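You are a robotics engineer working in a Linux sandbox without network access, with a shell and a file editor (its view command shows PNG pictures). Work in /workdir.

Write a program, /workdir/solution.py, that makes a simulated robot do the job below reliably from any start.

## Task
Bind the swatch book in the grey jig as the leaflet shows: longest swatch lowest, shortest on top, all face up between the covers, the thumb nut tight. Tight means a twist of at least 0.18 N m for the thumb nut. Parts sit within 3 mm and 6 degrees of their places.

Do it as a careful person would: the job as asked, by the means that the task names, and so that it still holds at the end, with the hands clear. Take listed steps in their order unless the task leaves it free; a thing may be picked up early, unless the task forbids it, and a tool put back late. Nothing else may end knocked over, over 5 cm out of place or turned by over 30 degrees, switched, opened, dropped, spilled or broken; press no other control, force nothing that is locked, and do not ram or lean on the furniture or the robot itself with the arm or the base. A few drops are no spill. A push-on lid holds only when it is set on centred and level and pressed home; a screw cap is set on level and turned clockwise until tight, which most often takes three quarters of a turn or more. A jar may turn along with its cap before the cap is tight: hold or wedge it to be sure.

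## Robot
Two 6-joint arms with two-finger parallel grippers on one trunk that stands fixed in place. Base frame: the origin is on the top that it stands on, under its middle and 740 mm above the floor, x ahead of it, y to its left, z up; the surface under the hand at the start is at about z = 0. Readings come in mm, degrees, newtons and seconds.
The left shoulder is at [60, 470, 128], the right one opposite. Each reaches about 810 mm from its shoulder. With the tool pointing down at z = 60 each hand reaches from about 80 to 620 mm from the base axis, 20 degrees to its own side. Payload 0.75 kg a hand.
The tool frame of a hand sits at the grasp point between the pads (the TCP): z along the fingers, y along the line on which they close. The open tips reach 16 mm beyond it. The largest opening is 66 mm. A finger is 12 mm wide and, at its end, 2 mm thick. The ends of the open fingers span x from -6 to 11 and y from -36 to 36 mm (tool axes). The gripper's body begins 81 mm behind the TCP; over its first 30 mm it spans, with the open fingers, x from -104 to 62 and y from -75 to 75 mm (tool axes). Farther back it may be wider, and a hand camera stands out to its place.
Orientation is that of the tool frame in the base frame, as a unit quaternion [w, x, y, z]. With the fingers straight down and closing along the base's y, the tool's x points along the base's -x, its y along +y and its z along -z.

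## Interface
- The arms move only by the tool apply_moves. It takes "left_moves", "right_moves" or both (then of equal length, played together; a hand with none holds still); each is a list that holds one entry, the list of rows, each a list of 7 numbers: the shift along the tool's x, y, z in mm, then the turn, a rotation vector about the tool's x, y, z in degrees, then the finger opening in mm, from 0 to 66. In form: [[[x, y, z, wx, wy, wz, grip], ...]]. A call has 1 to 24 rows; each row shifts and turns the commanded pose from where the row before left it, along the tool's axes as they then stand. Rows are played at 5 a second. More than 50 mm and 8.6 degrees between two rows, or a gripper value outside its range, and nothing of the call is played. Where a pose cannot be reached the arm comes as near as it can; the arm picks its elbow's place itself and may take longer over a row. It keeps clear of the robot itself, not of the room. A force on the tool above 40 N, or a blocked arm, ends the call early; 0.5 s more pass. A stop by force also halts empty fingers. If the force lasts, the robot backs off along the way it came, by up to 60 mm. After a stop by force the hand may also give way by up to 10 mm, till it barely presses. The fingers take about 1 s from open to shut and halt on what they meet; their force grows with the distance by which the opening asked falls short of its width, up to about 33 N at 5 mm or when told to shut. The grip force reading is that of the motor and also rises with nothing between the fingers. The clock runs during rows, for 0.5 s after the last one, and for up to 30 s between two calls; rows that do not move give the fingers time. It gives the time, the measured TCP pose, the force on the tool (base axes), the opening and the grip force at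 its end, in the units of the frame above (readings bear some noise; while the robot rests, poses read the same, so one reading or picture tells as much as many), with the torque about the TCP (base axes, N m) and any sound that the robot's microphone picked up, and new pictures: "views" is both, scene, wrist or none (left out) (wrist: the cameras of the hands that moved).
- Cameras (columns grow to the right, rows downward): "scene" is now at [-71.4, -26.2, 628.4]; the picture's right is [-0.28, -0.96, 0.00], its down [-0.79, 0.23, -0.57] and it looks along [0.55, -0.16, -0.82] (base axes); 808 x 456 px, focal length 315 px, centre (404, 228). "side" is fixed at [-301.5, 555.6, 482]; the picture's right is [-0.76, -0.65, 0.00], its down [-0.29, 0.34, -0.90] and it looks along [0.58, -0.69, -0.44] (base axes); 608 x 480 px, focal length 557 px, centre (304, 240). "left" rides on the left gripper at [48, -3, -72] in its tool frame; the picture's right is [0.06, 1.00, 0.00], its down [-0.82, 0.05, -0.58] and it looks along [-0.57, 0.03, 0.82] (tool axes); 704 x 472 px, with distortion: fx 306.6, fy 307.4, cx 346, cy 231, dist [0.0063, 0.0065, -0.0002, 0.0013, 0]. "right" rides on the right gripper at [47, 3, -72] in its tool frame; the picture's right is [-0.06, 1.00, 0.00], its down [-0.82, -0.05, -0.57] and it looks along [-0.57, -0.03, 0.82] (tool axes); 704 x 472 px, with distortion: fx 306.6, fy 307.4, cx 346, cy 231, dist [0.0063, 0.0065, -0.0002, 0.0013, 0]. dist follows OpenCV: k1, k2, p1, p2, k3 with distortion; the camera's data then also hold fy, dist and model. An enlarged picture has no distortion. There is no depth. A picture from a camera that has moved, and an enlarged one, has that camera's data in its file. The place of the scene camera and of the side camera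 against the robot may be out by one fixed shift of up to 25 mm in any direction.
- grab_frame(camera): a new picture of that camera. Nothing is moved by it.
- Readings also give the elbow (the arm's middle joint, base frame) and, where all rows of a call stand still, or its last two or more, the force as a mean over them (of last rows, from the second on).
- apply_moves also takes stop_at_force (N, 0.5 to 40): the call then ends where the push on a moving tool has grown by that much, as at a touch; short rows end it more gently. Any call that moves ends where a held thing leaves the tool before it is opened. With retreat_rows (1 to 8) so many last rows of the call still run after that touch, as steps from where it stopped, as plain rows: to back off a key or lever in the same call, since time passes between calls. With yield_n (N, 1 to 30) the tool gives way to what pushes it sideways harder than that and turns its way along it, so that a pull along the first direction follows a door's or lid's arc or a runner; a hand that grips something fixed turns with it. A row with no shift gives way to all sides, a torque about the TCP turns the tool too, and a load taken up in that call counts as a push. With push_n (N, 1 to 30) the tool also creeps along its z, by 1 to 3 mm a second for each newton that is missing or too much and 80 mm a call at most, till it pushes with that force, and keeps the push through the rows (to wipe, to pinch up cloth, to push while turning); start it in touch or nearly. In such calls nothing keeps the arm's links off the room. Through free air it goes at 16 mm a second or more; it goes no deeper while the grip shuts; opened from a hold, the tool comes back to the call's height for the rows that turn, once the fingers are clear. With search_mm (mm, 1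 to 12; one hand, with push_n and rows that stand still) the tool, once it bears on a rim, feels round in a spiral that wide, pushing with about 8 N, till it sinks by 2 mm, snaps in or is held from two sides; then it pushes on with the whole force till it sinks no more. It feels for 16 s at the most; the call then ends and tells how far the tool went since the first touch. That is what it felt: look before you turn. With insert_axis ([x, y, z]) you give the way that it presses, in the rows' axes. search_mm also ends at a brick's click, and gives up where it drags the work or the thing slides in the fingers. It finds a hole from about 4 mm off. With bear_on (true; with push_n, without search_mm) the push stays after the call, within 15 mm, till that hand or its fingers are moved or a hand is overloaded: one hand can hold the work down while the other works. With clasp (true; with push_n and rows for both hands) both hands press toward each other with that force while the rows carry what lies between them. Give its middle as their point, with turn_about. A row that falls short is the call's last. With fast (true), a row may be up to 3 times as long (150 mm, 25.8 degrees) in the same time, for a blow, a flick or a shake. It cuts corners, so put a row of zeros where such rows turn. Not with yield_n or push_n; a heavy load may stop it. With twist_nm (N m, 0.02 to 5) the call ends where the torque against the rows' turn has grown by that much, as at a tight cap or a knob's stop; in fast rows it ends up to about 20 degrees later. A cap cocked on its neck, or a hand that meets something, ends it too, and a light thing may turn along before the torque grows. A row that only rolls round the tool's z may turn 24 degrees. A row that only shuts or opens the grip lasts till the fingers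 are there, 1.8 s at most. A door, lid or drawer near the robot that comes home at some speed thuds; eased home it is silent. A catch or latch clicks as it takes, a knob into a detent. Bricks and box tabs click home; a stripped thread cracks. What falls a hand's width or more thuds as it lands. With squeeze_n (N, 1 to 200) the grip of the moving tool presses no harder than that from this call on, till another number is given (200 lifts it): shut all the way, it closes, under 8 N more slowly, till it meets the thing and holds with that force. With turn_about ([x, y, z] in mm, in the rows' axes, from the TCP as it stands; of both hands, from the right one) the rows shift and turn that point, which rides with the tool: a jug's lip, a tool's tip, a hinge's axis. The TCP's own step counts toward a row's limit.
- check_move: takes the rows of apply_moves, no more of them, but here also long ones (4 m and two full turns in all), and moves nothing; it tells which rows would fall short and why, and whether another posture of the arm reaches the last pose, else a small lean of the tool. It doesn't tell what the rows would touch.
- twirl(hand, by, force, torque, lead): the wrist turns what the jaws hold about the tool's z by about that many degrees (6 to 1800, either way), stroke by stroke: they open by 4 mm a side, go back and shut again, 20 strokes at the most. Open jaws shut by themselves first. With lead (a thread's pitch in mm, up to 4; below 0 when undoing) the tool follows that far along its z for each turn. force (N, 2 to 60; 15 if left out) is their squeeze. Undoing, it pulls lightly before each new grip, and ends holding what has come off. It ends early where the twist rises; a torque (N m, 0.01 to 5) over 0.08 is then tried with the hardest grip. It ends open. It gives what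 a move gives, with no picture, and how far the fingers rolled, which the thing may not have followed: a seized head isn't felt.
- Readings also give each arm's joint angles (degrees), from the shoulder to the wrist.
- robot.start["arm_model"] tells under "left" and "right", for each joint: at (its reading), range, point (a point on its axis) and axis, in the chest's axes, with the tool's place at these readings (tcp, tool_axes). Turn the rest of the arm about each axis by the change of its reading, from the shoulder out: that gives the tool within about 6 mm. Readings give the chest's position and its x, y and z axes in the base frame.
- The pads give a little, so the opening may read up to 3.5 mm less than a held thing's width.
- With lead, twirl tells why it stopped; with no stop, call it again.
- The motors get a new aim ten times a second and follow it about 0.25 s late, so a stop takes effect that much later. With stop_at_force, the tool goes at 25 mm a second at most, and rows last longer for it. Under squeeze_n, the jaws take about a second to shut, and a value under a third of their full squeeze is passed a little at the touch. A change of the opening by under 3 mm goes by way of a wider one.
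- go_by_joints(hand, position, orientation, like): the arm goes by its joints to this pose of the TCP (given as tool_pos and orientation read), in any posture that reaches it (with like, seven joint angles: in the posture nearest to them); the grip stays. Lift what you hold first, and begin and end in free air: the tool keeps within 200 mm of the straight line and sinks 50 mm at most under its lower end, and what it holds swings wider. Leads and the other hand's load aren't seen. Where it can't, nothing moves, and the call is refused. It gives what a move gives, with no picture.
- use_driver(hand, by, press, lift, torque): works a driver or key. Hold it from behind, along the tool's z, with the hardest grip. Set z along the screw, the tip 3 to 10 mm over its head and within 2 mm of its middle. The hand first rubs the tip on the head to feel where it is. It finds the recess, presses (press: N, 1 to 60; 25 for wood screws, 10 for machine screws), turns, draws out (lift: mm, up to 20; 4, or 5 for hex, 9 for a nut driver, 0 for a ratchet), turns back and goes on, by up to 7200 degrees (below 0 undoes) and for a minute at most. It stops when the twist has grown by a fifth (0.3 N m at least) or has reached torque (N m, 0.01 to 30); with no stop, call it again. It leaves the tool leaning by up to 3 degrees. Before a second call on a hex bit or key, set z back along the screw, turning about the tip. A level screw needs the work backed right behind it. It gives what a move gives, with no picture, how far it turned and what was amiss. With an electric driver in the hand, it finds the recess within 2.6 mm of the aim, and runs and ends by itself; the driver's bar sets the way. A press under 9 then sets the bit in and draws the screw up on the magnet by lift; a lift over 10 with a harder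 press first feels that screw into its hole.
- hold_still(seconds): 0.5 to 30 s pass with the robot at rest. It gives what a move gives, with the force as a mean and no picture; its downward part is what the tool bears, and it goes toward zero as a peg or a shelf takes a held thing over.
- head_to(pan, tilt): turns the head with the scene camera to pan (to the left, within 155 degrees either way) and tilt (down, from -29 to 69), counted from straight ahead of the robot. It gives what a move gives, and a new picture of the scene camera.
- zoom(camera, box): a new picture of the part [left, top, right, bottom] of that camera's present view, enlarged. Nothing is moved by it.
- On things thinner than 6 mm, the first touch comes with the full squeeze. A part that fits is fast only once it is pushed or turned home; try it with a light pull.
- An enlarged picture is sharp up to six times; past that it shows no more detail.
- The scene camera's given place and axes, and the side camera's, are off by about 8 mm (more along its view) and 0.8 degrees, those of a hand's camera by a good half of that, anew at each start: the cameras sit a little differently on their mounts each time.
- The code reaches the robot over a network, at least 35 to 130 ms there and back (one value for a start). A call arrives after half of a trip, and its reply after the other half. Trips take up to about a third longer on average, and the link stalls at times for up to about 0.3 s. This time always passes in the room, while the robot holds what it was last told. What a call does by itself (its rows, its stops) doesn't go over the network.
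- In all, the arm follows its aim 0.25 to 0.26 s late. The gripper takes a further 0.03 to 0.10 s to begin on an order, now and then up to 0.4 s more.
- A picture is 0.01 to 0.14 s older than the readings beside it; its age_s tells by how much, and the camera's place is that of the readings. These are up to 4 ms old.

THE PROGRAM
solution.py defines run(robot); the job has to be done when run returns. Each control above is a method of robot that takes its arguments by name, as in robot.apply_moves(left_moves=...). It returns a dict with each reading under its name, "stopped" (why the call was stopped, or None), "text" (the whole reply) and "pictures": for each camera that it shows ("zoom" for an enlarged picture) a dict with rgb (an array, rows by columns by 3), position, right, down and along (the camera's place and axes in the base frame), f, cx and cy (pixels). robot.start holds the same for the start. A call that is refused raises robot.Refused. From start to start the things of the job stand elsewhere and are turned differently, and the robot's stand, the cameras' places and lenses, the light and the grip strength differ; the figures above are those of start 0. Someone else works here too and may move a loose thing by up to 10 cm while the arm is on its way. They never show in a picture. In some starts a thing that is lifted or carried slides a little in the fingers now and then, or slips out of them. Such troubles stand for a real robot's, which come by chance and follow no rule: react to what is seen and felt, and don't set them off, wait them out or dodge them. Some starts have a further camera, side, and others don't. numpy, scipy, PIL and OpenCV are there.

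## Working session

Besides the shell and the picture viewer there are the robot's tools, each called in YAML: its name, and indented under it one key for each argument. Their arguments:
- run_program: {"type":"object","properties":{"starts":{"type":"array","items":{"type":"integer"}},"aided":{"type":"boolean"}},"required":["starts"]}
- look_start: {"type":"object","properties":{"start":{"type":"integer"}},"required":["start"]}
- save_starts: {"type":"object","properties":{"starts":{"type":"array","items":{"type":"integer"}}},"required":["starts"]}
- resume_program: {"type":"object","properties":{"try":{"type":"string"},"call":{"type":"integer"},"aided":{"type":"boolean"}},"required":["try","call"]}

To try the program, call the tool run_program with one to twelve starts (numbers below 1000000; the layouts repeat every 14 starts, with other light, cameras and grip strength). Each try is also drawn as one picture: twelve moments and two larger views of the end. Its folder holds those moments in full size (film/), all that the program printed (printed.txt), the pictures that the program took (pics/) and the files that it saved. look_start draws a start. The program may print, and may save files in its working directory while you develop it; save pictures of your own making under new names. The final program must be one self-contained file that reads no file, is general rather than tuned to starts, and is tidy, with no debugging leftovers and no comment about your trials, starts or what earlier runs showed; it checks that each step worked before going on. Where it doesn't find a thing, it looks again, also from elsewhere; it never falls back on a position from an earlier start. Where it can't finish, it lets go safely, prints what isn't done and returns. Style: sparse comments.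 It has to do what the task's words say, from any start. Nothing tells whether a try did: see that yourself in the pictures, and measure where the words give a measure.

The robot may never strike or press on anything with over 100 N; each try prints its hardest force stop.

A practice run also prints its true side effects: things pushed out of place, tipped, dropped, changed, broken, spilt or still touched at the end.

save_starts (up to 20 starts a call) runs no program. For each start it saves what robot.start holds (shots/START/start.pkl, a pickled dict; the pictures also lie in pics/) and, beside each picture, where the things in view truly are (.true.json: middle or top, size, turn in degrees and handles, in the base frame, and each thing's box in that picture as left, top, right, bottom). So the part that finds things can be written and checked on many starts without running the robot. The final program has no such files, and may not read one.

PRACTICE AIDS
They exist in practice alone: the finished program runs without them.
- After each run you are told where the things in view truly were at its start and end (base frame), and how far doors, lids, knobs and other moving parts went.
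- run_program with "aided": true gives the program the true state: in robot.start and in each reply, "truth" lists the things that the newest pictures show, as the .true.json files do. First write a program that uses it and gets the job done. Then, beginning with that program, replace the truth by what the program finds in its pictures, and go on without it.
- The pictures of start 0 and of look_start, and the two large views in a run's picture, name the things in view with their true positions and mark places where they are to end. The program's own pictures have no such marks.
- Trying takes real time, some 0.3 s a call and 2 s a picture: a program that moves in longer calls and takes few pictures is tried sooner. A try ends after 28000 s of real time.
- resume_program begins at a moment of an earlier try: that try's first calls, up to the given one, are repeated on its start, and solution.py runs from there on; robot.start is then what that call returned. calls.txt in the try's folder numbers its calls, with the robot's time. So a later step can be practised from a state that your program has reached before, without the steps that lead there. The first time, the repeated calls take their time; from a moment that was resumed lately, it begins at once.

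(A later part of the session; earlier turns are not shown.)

View /workdir/runs/052_start320/film.png

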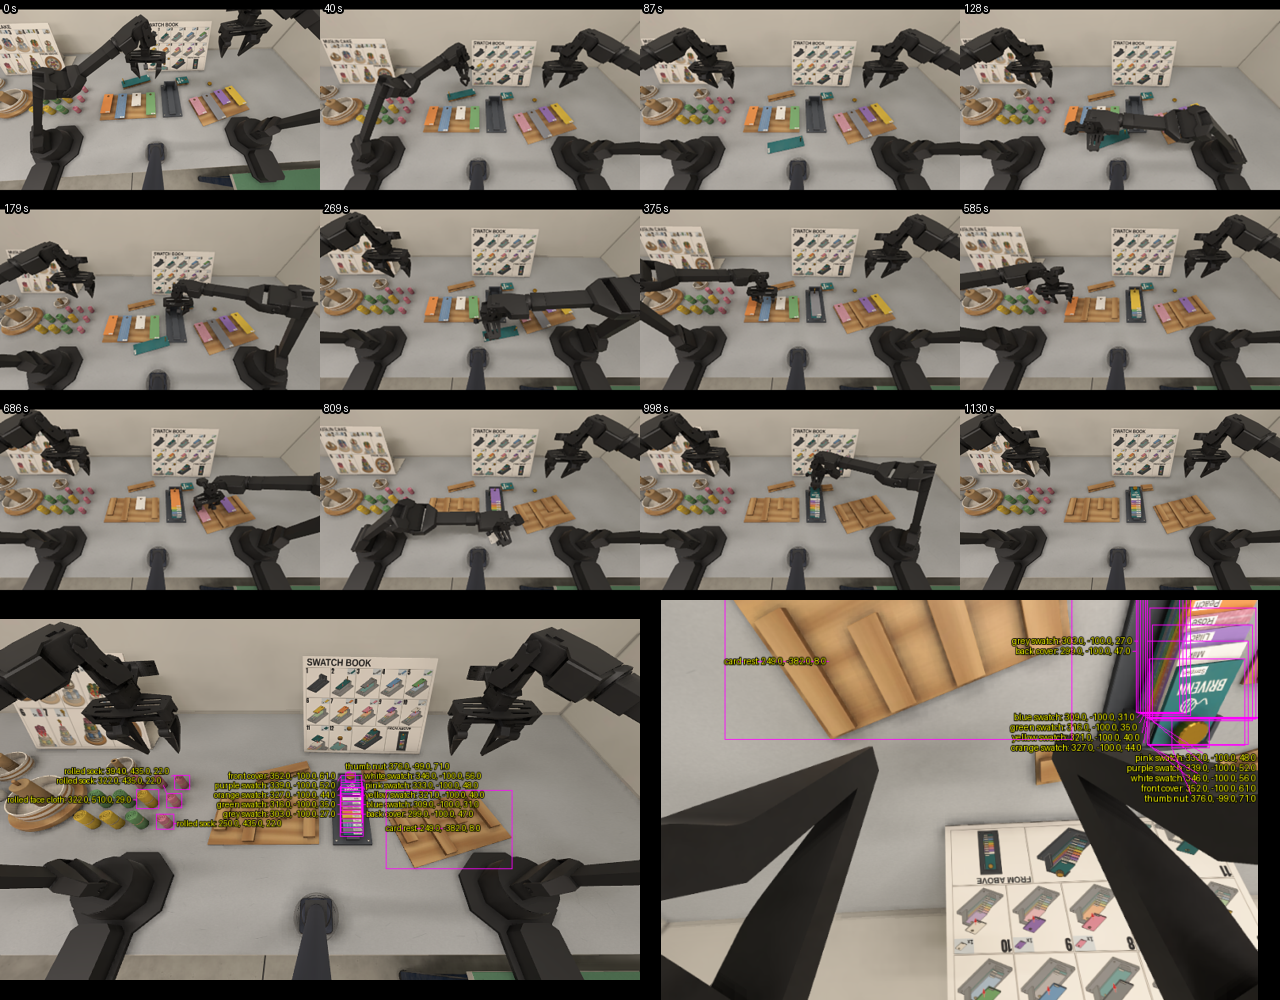

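View /workdir/runs/052_start331/film.png

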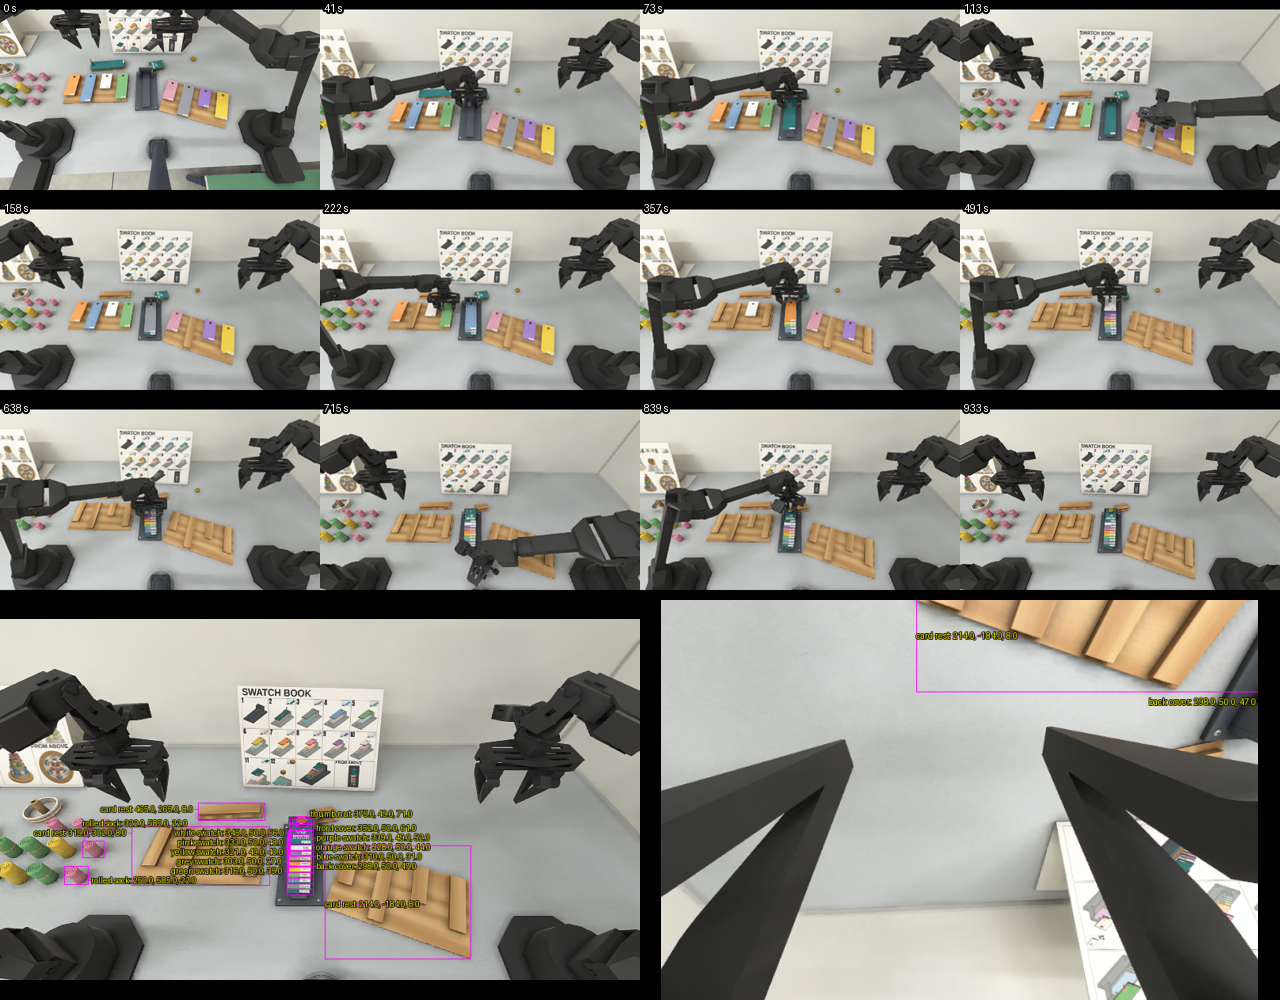

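```bash
cd /workdir; sed -n 1,520p solution.py
```

```text
"""Binds the swatch book: back cover into the jig, swatches from the longest up, front cover, thumb nut."""
import copy
from contextlib import suppress
from itertools import product

import cv2
import numpy as np
from scipy.optimize import linear_sum_assignment
from scipy.spatial.transform import Rotation


class Trouble(Exception):
    """A step that did not work out."""


# Poses are 4x4 matrices, lengths are in mm and angles in degrees.

def frame(R=np.eye(3), p=(0, 0, 0)):
    T = np.eye(4)
    T[:3, :3], T[:3, 3] = R, p
    return T


def turn(vector):
    return Rotation.from_rotvec(np.asarray(vector, float), degrees=True).as_matrix()


def twist(step):
    return frame(turn(step[3:]), step[:3])


def untwist(T):
    return np.r_[T[:3, 3], Rotation.from_matrix(T[:3, :3]).as_rotvec(degrees=True)]


def shift(x=0, y=0, z=0, yaw=0):
    return twist([x, y, z, 0, 0, yaw])


def inv(T):
    return frame(T[:3, :3].T, -T[:3, :3].T @ T[:3, 3])


def act(T, points):
    return np.asarray(points, float) @ T[:3, :3].T + T[:3, 3]


def norm(v):
    return np.linalg.norm(v, axis=-1)


def unit(v):
    return v / np.maximum(norm(v), 1e-9)[..., None]


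def square(M):
    u, _, vt = np.linalg.svd(M)
    return u @ vt


def yaw_of(T):
    return np.degrees(np.arctan2(T[1, 0], T[0, 0]))


def tilt_of(T):
    return np.degrees(np.arccos(np.clip(T[2, 2], -1, 1)))


def levelled(T):
    return frame(turn(unit(np.cross(T[:3, 2], [0, 0, 1])) * tilt_of(T)) @ T[:3, :3], T[:3, 3])


DOWN = frame(np.diag([-1.0, 1.0, -1.0]))


class Shot:
    """A picture, its camera, and the pixels that are known to show something in the way."""

    def __init__(self, picture, pose=None):
        axes = np.column_stack([picture['right'], picture['down'], picture['along']])
        self.pose = frame(square(axes), picture['position']) if pose is None else pose
        self.rgb = picture['rgb'].astype(np.float32)
        self.f = np.array([picture['f'], picture.get('fy', picture['f'])])
        self.centre = np.array([picture['cx'], picture['cy']]) - 0.5
        self.dist = picture.get('dist', [0] * 5)
        self.clear = np.zeros(self.rgb.shape[:2], np.uint8)
        self.clear[3:-3, 3:-3] = 1
        self.foreign = None

    def project(self, points):
        """Pixels of points given in the camera's frame."""
        depth = np.maximum(points[..., 2], 1e-2)
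        x, y = np.clip(points[..., 0] / depth, -4, 4), np.clip(points[..., 1] / depth, -4, 4)
        k1, k2, p1, p2, _ = self.dist
        r2 = x * x + y * y
        k = 1 + r2 * (k1 + r2 * k2)
        return np.stack([x * k + 2 * p1 * x * y + p2 * (r2 + 2 * x * x),
                         y * k + 2 * p2 * x * y + p1 * (r2 + 2 * y * y)], -1) * self.f + self.centre

    def pixels(self, T, points):
        return self.project(act(inv(self.pose) @ T, points))

    def hide(self, T, points, margin=3):
        hull = cv2.convexHull(np.round(self.pixels(T, points)).astype(np.int32))
        cv2.fillConvexPoly(self.clear, hull, 0)
        cv2.polylines(self.clear, [hull], True, 0, 2 * margin + 1)

    def shows(self, uv):
        return sample(self.clear, uv, cv2.INTER_NEAREST) > 0

    def colour(self, T, points):
        uv = self.pixels(T, points)
        uv = uv[self.shows(uv)]
        return np.median(sample(self.rgb, uv), axis=0) if len(uv) else np.zeros(3)

    def vivid(self):
        """A copy in which hue counts for much more than brightness, so that shadows fade."""
        shot, grey = copy.copy(self), self.rgb.mean(2, keepdims=True)
        shot.rgb = 100 + 0.3 * grey + 3 * cv2.GaussianBlur(self.rgb - grey, (0, 0), 0.7)
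        return shot

    def keyed(self, T, points, shades=()):
        """A copy that rates each pixel from 0 to 1 by how foreign it is to the colours common at these points."""
        shot, uv = copy.copy(self), self.pixels(T, points)
        uv = uv[self.shows(uv)]
        if len(uv) > 50:
            smooth = cv2.GaussianBlur(self.rgb, (0, 0), 0.8)
            cv2.setRNGSeed(0)
            _, labels, centres = cv2.kmeans(sample(smooth, uv), 10, None, (cv2.TERM_CRITERIA_MAX_ITER, 12, 0), 1,
                                            cv2.KMEANS_PP_CENTERS)
            common = centres[np.bincount(labels[:, 0], minlength=10) > 0.025 * len(uv)]
            common = [*common, *(shade * min(common, key=norm) for shade in shades)]
            apart = np.min([((smooth - c) ** 2).sum(2) - 0.75 * ((smooth - c) @ unit(c)) ** 2 for c in common], axis=0)
            shot.foreign = (apart / (apart + 15 ** 2)).astype(np.float32)
        return shot


def sample(image, uv, method=cv2.INTER_LINEAR):
    grid = uv.reshape(len(uv), -1, 2).astype(np.float32)
    return cv2.remap(image, grid, None, method).reshape(uv.shape[:-1] + image.shape[2:])


# A shape maps the eye's place to points on its outline, their tangents and the part each belongs to.
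# Outlines run anticlockwise round the material.

def trace(corners, spacing):
    """Evenly spaced points and tangents along a polyline."""
    corners = np.asarray(corners, float)
    legs = np.diff(corners, axis=0)
    marks = np.r_[0, np.cumsum(norm(legs))]
    count = max(int(marks[-1] / spacing), 1)
    run = (np.arange(count) + 0.5) * marks[-1] / count
    leg = np.searchsorted(marks, run) - 1
    return corners[leg] + unit(legs[leg]) * (run - marks[leg])[:, None], unit(legs[leg])


def block(xs, ys, zs):
    return np.array([[x, y, z] for x in xs for y in ys for z in zs], float)


def circle(radius, z, count=32):
    angle = np.arange(count) * 2 * np.pi / count
    return np.c_[radius * np.cos(angle), radius * np.sin(angle), np.full(count, z)]


def silhouette(solids, eye, spacing):
    """The outline of a union of convex solids seen from above."""
    def flat(points):
        return ((points[:, :2] - eye[:2]) / np.maximum(eye[2] - points[:, 2:], 1)).astype(np.float32)

    hulls = [s[cv2.convexHull(flat(s), returnPoints=False)[:, 0]] for s in solids]
    pieces = []
    for index, hull in enumerate(hulls):
        points, tangents = trace(np.vstack([hull, hull[:1]]), spacing)
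        free = np.ones(len(points), bool)
        for other in hulls[:index] + hulls[index + 1:]:
            free &= [cv2.pointPolygonTest(flat(other), tuple(map(float, p)), True) < -0.005 for p in flat(points)]
        pieces.append((points[free], tangents[free], np.full(free.sum(), index)))
    return tuple(np.concatenate(column) for column in zip(*pieces))


class Outline:
    """A shape at a pose as one shot sees it, with how its edges move when the pose changes."""

    def __init__(self, shot, T, shape):
        self.to_camera = inv(shot.pose) @ T
        self.points, tangents, self.parts = shape(inv(self.to_camera)[:3, 3])
        self.uv = shot.pixels(T, self.points)
        self.along = unit(shot.pixels(T, self.points + 0.1 * tangents) - self.uv)
        self.out = np.c_[-self.along[:, 1], self.along[:, 0]]
        self.scale = shot.f[0] / np.maximum(act(self.to_camera, self.points)[:, 2], 20)
        self.slopes = np.stack([((shot.pixels(T @ twist(0.05 * e), self.points) - self.uv) * self.out).sum(1) / 0.05
                                for e in np.eye(6)], 1)
        self.seen = shot.shows(self.uv)


def contrast(inside, outside, seen):
    """How well an outline parts one even colour from its surroundings."""
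    if inside.ndim == 2:
        return outside - inside
    own = ((inside * seen[..., None]).sum(1, keepdims=True) / (seen.sum(1)[:, None, None] + 1e-3)).astype(np.float32)
    near, far = norm(inside - own), norm(outside - own)
    return far / (far + 20) - near / (near + 20)


def crispness(inside, outside, seen):
    """How sharply the colour changes across an outline. Brightness counts little, so shadows do not."""
    change = norm((inside - outside) @ np.float32([[0.35, 1, 0], [0.35, -1, 1], [0.35, 0, -1]]))
    return change / (change + 25)


def search(shot, T, shape, spread, gaps=(5, 4, 3, 2, 1.4, 1), count=2500, rate=contrast, pinned=False):
    """Evolves poses round T toward the best rated one, comparing the picture at ever smaller gaps from the outline.
    If pinned, the height varies along the line of sight, so that the origin keeps its place in the picture."""
    rng, spread = np.random.default_rng(0), np.array(spread, float) + 1e-3
    outline, eye, basis = Outline(shot, T, shape), act(inv(T), shot.pose[:3, 3]), np.eye(6)
    basis[2, :2] = pinned * eye[:2] / eye[2]
    rows = outline.slopes[outline.seen] @ basis.T / outline.scale[outline.seen, None]
    if len(rows) < 10:
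        return T
    steps = rng.normal(size=(2 * count, 6)) * spread
    for gap in gaps:
        image = cv2.GaussianBlur(shot.rgb if shot.foreign is None else shot.foreign, (0, 0),
                                 0.35 * gap * np.median(outline.scale[outline.seen]))
        turned = np.einsum('hij,pj->hpi', turn(steps[:, 3:]), outline.points, optimize=True) + (steps @ basis)[:, None, :3]
        uv, reach = shot.project(act(outline.to_camera, turned)), outline.out * (gap * outline.scale)[:, None]
        seen = shot.shows(uv - reach) & shot.shows(uv + reach)
        rating = rate(sample(image, uv - reach), sample(image, uv + reach), seen)
        merit = (rating * seen).sum(1) / (seen.sum(1) + 0.15 * seen.shape[1])
        best = steps[np.argsort(0.004 * ((steps / spread) ** 2).sum(1) - merit)[:50]]
        scatter = np.linalg.inv(rows.T @ rows / len(rows) / (0.25 * gap) ** 2 + np.diag(4 / spread ** 2))
        steps = np.vstack([best, best[rng.integers(50, size=count)] + rng.multivariate_normal([0] * 6, scatter, count)])
    return T @ twist(best[0] @ basis)


def edge_offsets(shot, outline, reach):
    """How far outward the picture's edge lies from each outline point, in pixels, and whether there is one."""
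    across = np.arange(-reach - 3, reach + 3.1, 0.5)
    line = outline.uv[:, None] + across[:, None] * outline.out[:, None]
    colours = np.mean([sample(shot.rgb, line + k * outline.along[:, None]) for k in (-1.5, -0.5, 0.5, 1.5)], axis=0)
    strength = np.zeros(colours.shape[:2])
    strength[:, 2:-2] = norm(colours[:, 4:] + colours[:, 3:-1] - colours[:, 1:-3] - colours[:, :-4]) / 2
    peak = (strength >= np.roll(strength, 1, 1)) & (strength > np.roll(strength, -1, 1)) & (np.abs(across) <= reach)
    rank = peak * np.sqrt(strength) * np.exp(-0.5 * (across / reach) ** 2)
    if shot.foreign is not None:
        foreign = sample(shot.foreign, line)
        rank[:, 5:-5] *= 0.1 + np.maximum(foreign[:, 10:] - foreign[:, :-10], 0)
    rows, at = np.arange(len(line)), np.clip(rank.argmax(1), 1, len(across) - 2)
    before, top, after = (strength[rows, at + k] for k in (-1, 0, 1))
    offsets = across[at] + 0.25 * (before - after) / np.minimum(before - 2 * top + after, -1e-6)
    return offsets, peak[rows, at] & (top > 7) & shot.shows(line[rows, at])


class Fit:
    """The pose that lays a shape's outline on the picture's edges, staying within about spread of a guess."""

    def __init__(self, shot, guess, shape, spread, start=None):
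        stiffness = np.diag(1 / (np.array(spread, float) + 1e-3) ** 2)
        self.shot, self.pose = shot, guess if start is None else start
        for reach in (5, 3, 2) if shot.foreign is None else (9, 5, 3, 2):
            self.outline = outline = Outline(shot, self.pose, shape)
            offsets, found = edge_offsets(shot, outline, reach)
            J, drift, step = outline.slopes, untwist(inv(guess) @ self.pose), np.zeros(6)
            for cut in np.geomspace(reach + 1, 1.2, 6):
                weight = found * np.clip(1 - ((offsets - J @ step) / cut) ** 2, 0, 1) ** 2
                step = np.linalg.solve(J.T @ (weight[:, None] * J) + stiffness,
                                       J.T @ (weight * offsets) - stiffness @ drift)
            self.pose = self.pose @ twist(step)
        self.offsets, self.hits = offsets - J @ step, weight > 0.1

    def support(self, *parts):
        """The share of the outline in view that has an edge under it."""
        chosen = self.outline.seen & (np.isin(self.outline.parts, parts) if parts else True)
        return (self.hits & chosen).sum() / max(chosen.sum(), 5)


def locate(shot, guess, shape, spread, **options):
    return Fit(shot, guess, shape, spread, search(shot, guess, shape, spread, **options))


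# Cards have their origin on the top face at the hole or post, with x toward that end.
# The jig has its origin on the table under the post's place, the nut at the middle of its top.
HALF_WIDTH, HEAD, EYELET = 27.0, 15.5, 6.45
RAIL_TOP, WALL_TOP, POST_FOOT, POST_TOP, FINGER_TIP = 20.0, 62.9, 25.0, 75.0, 15.7
SIDES, HEAD_END, TAIL_END, RING = range(4)
BY_POST = 75  # the slide that stands for holding the back cover by its post

JIG = [block((-189.3, 39.4), (-54.6, 54.6), (1.3, 10)), block((-10.5, 23.9), (-35.6, 35.6), (10, WALL_TOP))]
TIPS = np.array([[7.9, 0, FINGER_TIP], [-1.6, 0, FINGER_TIP]])
POST = np.vstack([circle(3, POST_FOOT - POST_TOP), circle(3, -1.3), circle(1.8, 0)])


class Card:
    widths, close_up, eyelet, heel, shades = [2 * HALF_WIDTH], False, True, -47, ()

    def __init__(self, name, length, thickness, bite):
        self.name, self.length, self.thickness, self.bite = name, length, thickness, bite
        self.slides = [slide for slide in (0, 25, 45, -35, -70) if self.heel + slide > HEAD - length + 10]
        self.solid = block((HEAD - length, HEAD), (-HALF_WIDTH, HALF_WIDTH), (-thickness, 0))
        self.middle = shift(HEAD - length / 2)
        self.lookout = shift(HEAD - length + 22, 0, 110) @ DOWN
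        face = block(np.arange(HEAD - length + 14, HEAD - 6, 1.3), np.arange(-21, 21.1, 1.1), [0])
        self.face = face[(np.abs(face[:, 1]) > 11) | (face[:, 0] < -12)]

    def shape(self, eye):
        points, tangents, _ = silhouette([self.solid], eye, 3)
        if eye[2] < 165:  # from close by, a visible cut face makes a double edge
            points, tangents = points[points[:, 2] > -0.1], tangents[points[:, 2] > -0.1]
        off_label = (points[:, 0] > HEAD - self.length + 12) | (points[:, 1] > 7) | (self.thickness > 4)
        points, tangents = points[off_label], tangents[off_label]
        parts = np.where(np.abs(tangents[:, 0]) > 0.5, SIDES, np.where(points[:, 0] > 0, HEAD_END, TAIL_END))
        if not self.eyelet:
            return points, tangents, parts
        ring = circle(EYELET, 0, 28)
        return (np.vstack([points, ring]), np.vstack([tangents, np.cross(unit(ring), [0, 0, 1])]),
                np.r_[parts, [RING] * len(ring)])

    def onto_eyelet(self, shot, guess, reach):
        """Slides a guess over its plane to where an even ring stands out from even surroundings."""
        spots = block(*[np.arange(-reach, reach + 1)] * 2, [0])
        ring, rim = (shot.pixels(guess, spots[:, None] + circle(radius, 0, 16)) for radius in (5, 9))
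        seen, ring, rim = shot.shows(rim).all(1), sample(shot.rgb, ring), sample(shot.rgb, rim)
        merit = seen * norm(ring.mean(1) - rim.mean(1)) / (norm(ring.std(1)) + norm(rim.std(1)) + 20)
        return guess @ shift(*spots[np.argmax(merit / (1 + (norm(spots) / 35) ** 4))])

    def match(self, shot, guess, spread):
        """The card's own colours tell its edges from its stripes and from edges behind it."""
        start, near, pinned = guess, np.minimum(spread, [6, 4, 8, 4, 5, 3]), self.eyelet and spread[0] > 3
        if pinned:
            start, near[:2] = self.onto_eyelet(shot, guess, 12 + 1.5 * spread[0]), 0.7
        if max(spread) > 6:
            start = search(shot, start, self.shape, [*near[:2], *spread[2:]] if pinned else spread, (5, 4, 3, 2), pinned=pinned)
        shot = shot.keyed(start, self.face, self.shades)
        start = search(shot, start, self.shape, near, (3, 2, 1.4, 1), 1200, pinned=pinned)
        return Fit(shot, guess, self.shape, spread, start)

    def find(self, shot, guess, spread):
        fits = [self.match(shot, guess, spread)]
        if self.marked(fits[0]) < 0.8:  # a shadow can pass for the card's edge
            fit = self.match(shot.vivid(), guess, spread)
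            fits.append(Fit(shot, guess, self.shape, spread, fit.pose) if self.eyelet else fit)
        return max(fits, key=self.merit)

    def merit(self, fit):
        return (fit.support(SIDES) + 2 * self.marked(fit)) / 3

    def marked(self, fit):
        return fit.support(RING)

    def shown_by(self, fit):
        return fit.support(SIDES) > 0.45 and self.marked(fit) > 0.62

    def labelled(self, shot, pose):
        """How much paler the tail is on the label's side than on the other."""
        tail = block(HEAD - self.length + np.arange(-12, 24), [*range(-19, -3), *range(8, 24)], [0])
        pale = np.log(sample(shot.rgb, shot.pixels(pose, tail)).min(1) + 10).reshape(-1, 2, 16)
        return np.convolve(np.percentile(pale[:, 0], 70, axis=1) - pale[:, 1].max(1), np.ones(5) / 5).max()

    def is_whole_in(self, fit):
        """Whether the card's colour runs right to the tail, on one side of the label at least."""
        shot = fit.shot.keyed(fit.pose, self.face)
        corners = [block(HEAD - self.length + np.arange(2, 9), side * np.arange(6, 23), [0]) for side in (1, -1)]
        return min(np.median(sample(shot.foreign, shot.pixels(fit.pose, c))) for c in corners) < 0.55

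    def grasp(self, pitch=0, slide=0, below=None):
        """The tool's pose on the card: by its long edges and, unless slid along, just behind the jig's walls.
        Where there is room, the tips reach below the card by its bite."""
        heel = shift(self.heel + slide, 0, -self.thickness - (self.bite if below is None else below))
        return heel @ twist([0, 0, 0, 0, -pitch, 0]) @ DOWN @ shift(*-TIPS[int(pitch < 0)])


class BackCover(Card):
    """It has the post in place of an eyelet, so it is known by its ends, its colour and its label."""

    widths, eyelet, heel, shades = [2 * HALF_WIDTH, 6], False, -65, (0.75, 0.55)

    def __init__(self):
        super().__init__('back cover', 186, 5, 3.5)
        self.slides.append(BY_POST)

    def grasp(self, pitch=0, slide=0, below=None):
        return shift(0, 0, 22 + FINGER_TIP) @ DOWN if slide == BY_POST else super().grasp(pitch, slide, below)

    def marked(self, fit):
        sides = (fit.shot.colour(fit.pose, block(range(-150, -14, 2), side * np.arange(20, 25), [0])) for side in (1, -1))
        return all(red < 0.75 * min(green, blue) for red, green, blue in sides) * max(map(fit.support, (HEAD_END, TAIL_END)))

    def is_whole_in(self, fit):
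        turned = fit.pose @ self.middle @ shift(yaw=180) @ inv(self.middle)
        return super().is_whole_in(fit) and self.labelled(fit.shot, turned) < self.labelled(fit.shot, fit.pose) + 0.3


class Nut:
    name, length, widths, thickness, bite, close_up = 'thumb nut', 26.0, [26.0], 15.0, 0, True
    slides = [0, 45, -45, 90]
    solid = np.vstack([circle(13.5, -thickness), circle(13.5, 0)])
    middle, lookout = shift(), shift(-25, 0, 90) @ DOWN

    def rim(self, eye, radius=13, z=-1.5):
        return circle(radius, z, 80), np.cross([0, 0, 1], circle(1, 0, 80)), np.zeros(80, int)

    def shape(self, eye):
        """The flat top, and round it the foot of the chamfer with its 18 flutes."""
        corners = circle(1, 0, 36) * np.tile([13.5, 12.55], 18)[:, None] - [0, 0, 1.5]
        points, tangents = trace(np.vstack([corners, corners[:1]]), 0.8)
        return tuple(map(np.concatenate, zip(self.rim(eye, 11.5, 0), (points, tangents, [1] * len(points)))))

    def find(self, shot, guess, spread):
        start = search(shot, guess, self.rim, [*spread[:3], 0, 0, 0], gaps=(4, 3, 2, 1.4)) if spread[1] > 3 else guess
        spread = [*np.clip(spread[:3], [1, 0.7, 2], [3, 2, 6]), 0, 0, 7]
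        start = search(shot, start, self.shape, spread, gaps=(0.8, 0.5, 0.3, 0.2), rate=crispness)
        fit = Fit(shot, start, self.shape, [0.3, 0.3, 1, 0, 0, 2])
        fit.pose = frame(guess[:3, :3], fit.pose[:3, 3])
        return fit

    def merit(self, fit):
        return min(2 * fit.support(1), 1)

    def shown_by(self, fit):
        return fit.support(1) > 0.45

    def grasp(self, pitch=0, slide=0, below=0):
        """The tool's pose on the nut's axis, slid round it, with the tips high enough to pass over the jig's walls."""
        return shift(yaw=slide) @ shift(0.8, 0, 5.5 - below - self.thickness + FINGER_TIP) @ DOWN


BACK, FRONT, NUT = BackCover(), Card('front cover', 78, 5, 1.5), Nut()
CARDS = [BACK, *(Card('%d mm swatch' % length, length, 4, 2.5) for length in range(176, 91, -12)), FRONT]
TOPS = RAIL_TOP + np.cumsum([card.thickness + 0.17 for card in CARDS])


def over(jig, pose):
    x, y, _ = (inv(jig) @ pose)[:3, 3]
    return -190 < x < 50 and abs(y) < 45


def stair_shape(layer):
    """The sides of a card in the jig as far as it juts out from under the next, and the lowest card's tail."""
    tail, covered = HEAD - CARDS[layer].length, HEAD - CARDS[layer + 1].length - 1
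    corners = [(covered, HALF_WIDTH), (tail, HALF_WIDTH), (tail, -HALF_WIDTH), (covered, -HALF_WIDTH)]
    points, tangents = trace([[*corner, TOPS[layer]] for corner in corners], 0.7)
    side = np.abs(tangents[:, 0]) > 0.5
    keep = side | ((layer == 0) & (points[:, 1] > 7))
    return lambda eye: (points[keep], tangents[keep], np.where(side, SIDES, TAIL_END)[keep])


def jig_shape(eye):
    return silhouette(JIG, eye, 3.5)


def tip_shape(eye):
    points, tangents, parts = silhouette([POST], eye, 0.5)
    return tuple(column[points[:, 2] > -10] for column in (points, tangents, parts))


def finger_corners(opening, side):
    """From the back edge of a finger round its tip to its front edge, in the tool's frame."""
    corners = np.array([[14.1, 15.7, -14], [7.9, 3.5, 15.7], [7.9, 0.1, 15.7], [-1.6, 0.1, 15.7], [-18.1, 4.7, -30]])
    return (corners + [0, opening / 2, 0]) * [1, side, 1]


def fouls(jig, tool):
    """Whether the open hand at this pose would touch the jig's walls."""
    edge = [[7.9, 36.5, FINGER_TIP], [14.1, 48.7, -14], [22, 67, -48], [62, 75, -81], [62, 0, -81], [68, 0, -55]]
    points = trace(edge, 4)[0]
    points = act(inv(jig) @ tool, np.vstack([points, points * [1, -1, 1]]))
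    return np.all((points > JIG[1].min(0) - 4) & (points < JIG[1].max(0) + 4), axis=1).any()


def finger_shape(opening):
    traced = [trace(finger_corners(opening, side)[::-side], 1.2) for side in (1, -1)]
    points, tangents = (np.vstack(column) for column in zip(*traced))
    return lambda eye: (points, tangents, (points[:, 1] > 0).astype(int))


def hide_fingers(shot, tool, opening):
    for side in (1, -1):
        corners = finger_corners(opening, side)
        beyond = [[22, side * (opening / 2 + 34), -48], [-31, side * (opening / 2 + 7), -66], [0, side * 110, -66]]
        shot.hide(tool, np.vstack([corners, beyond]), int(shot.f[0] / 90))


class Arm:
    """Brings the read tool pose onto a target by feeding each joint's lag forward."""

    JOINTS = [0, 1, 3, 4, 5, 6]

    def __init__(self, robot, name):
        self.robot, self.name = robot, name
        self.side = 1 if name == 'left' else -1
        model, chest = robot.start['arm_model'][name], np.array(robot.start['chest position'])
        self.zero, self.limits, points, axes = (np.array(model[k], float)[self.JOINTS]
                                                for k in ('at', 'range', 'point', 'axis'))
        self.points, self.axes = points + chest, unit(axes)
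        self.home = frame(square(np.array(model['tool_axes']).T), model['tcp'] + chest)
        self.lean = np.eye(3)
        self.take(robot.start)
        self.grip = 66
        self.resume()

    def take(self, reply):
        w, x, y, z = reply[self.name + '_orientation']
        self.read = frame(Rotation.from_quat([x, y, z, w]).as_matrix(), reply[self.name + '_tool_pos'])
        self.q = self.solve(self.read, np.array(reply[self.name + '_joint angles'])[self.JOINTS])
        self.width = reply[self.name + '_width']
        self.reply = reply

    @property
    def pose(self):
        """The read pose, with the tilt of the hand as its camera last showed it."""
        return frame(self.lean @ self.read[:3, :3], self.read[:3, 3])

    def chain(self, q):
        T, axes, points = np.eye(4), [], []
        for axis, point, R in zip(self.axes, self.points, turn(self.axes * (q - self.zero)[:, None])):
            axes.append(T[:3, :3] @ axis)
            points.append(act(T, point))
            T = T @ frame(R, point - R @ point)
        T = T @ self.home
        return T, np.c_[np.radians(np.cross(axes, T[:3, 3] - np.array(points))), axes].T
```

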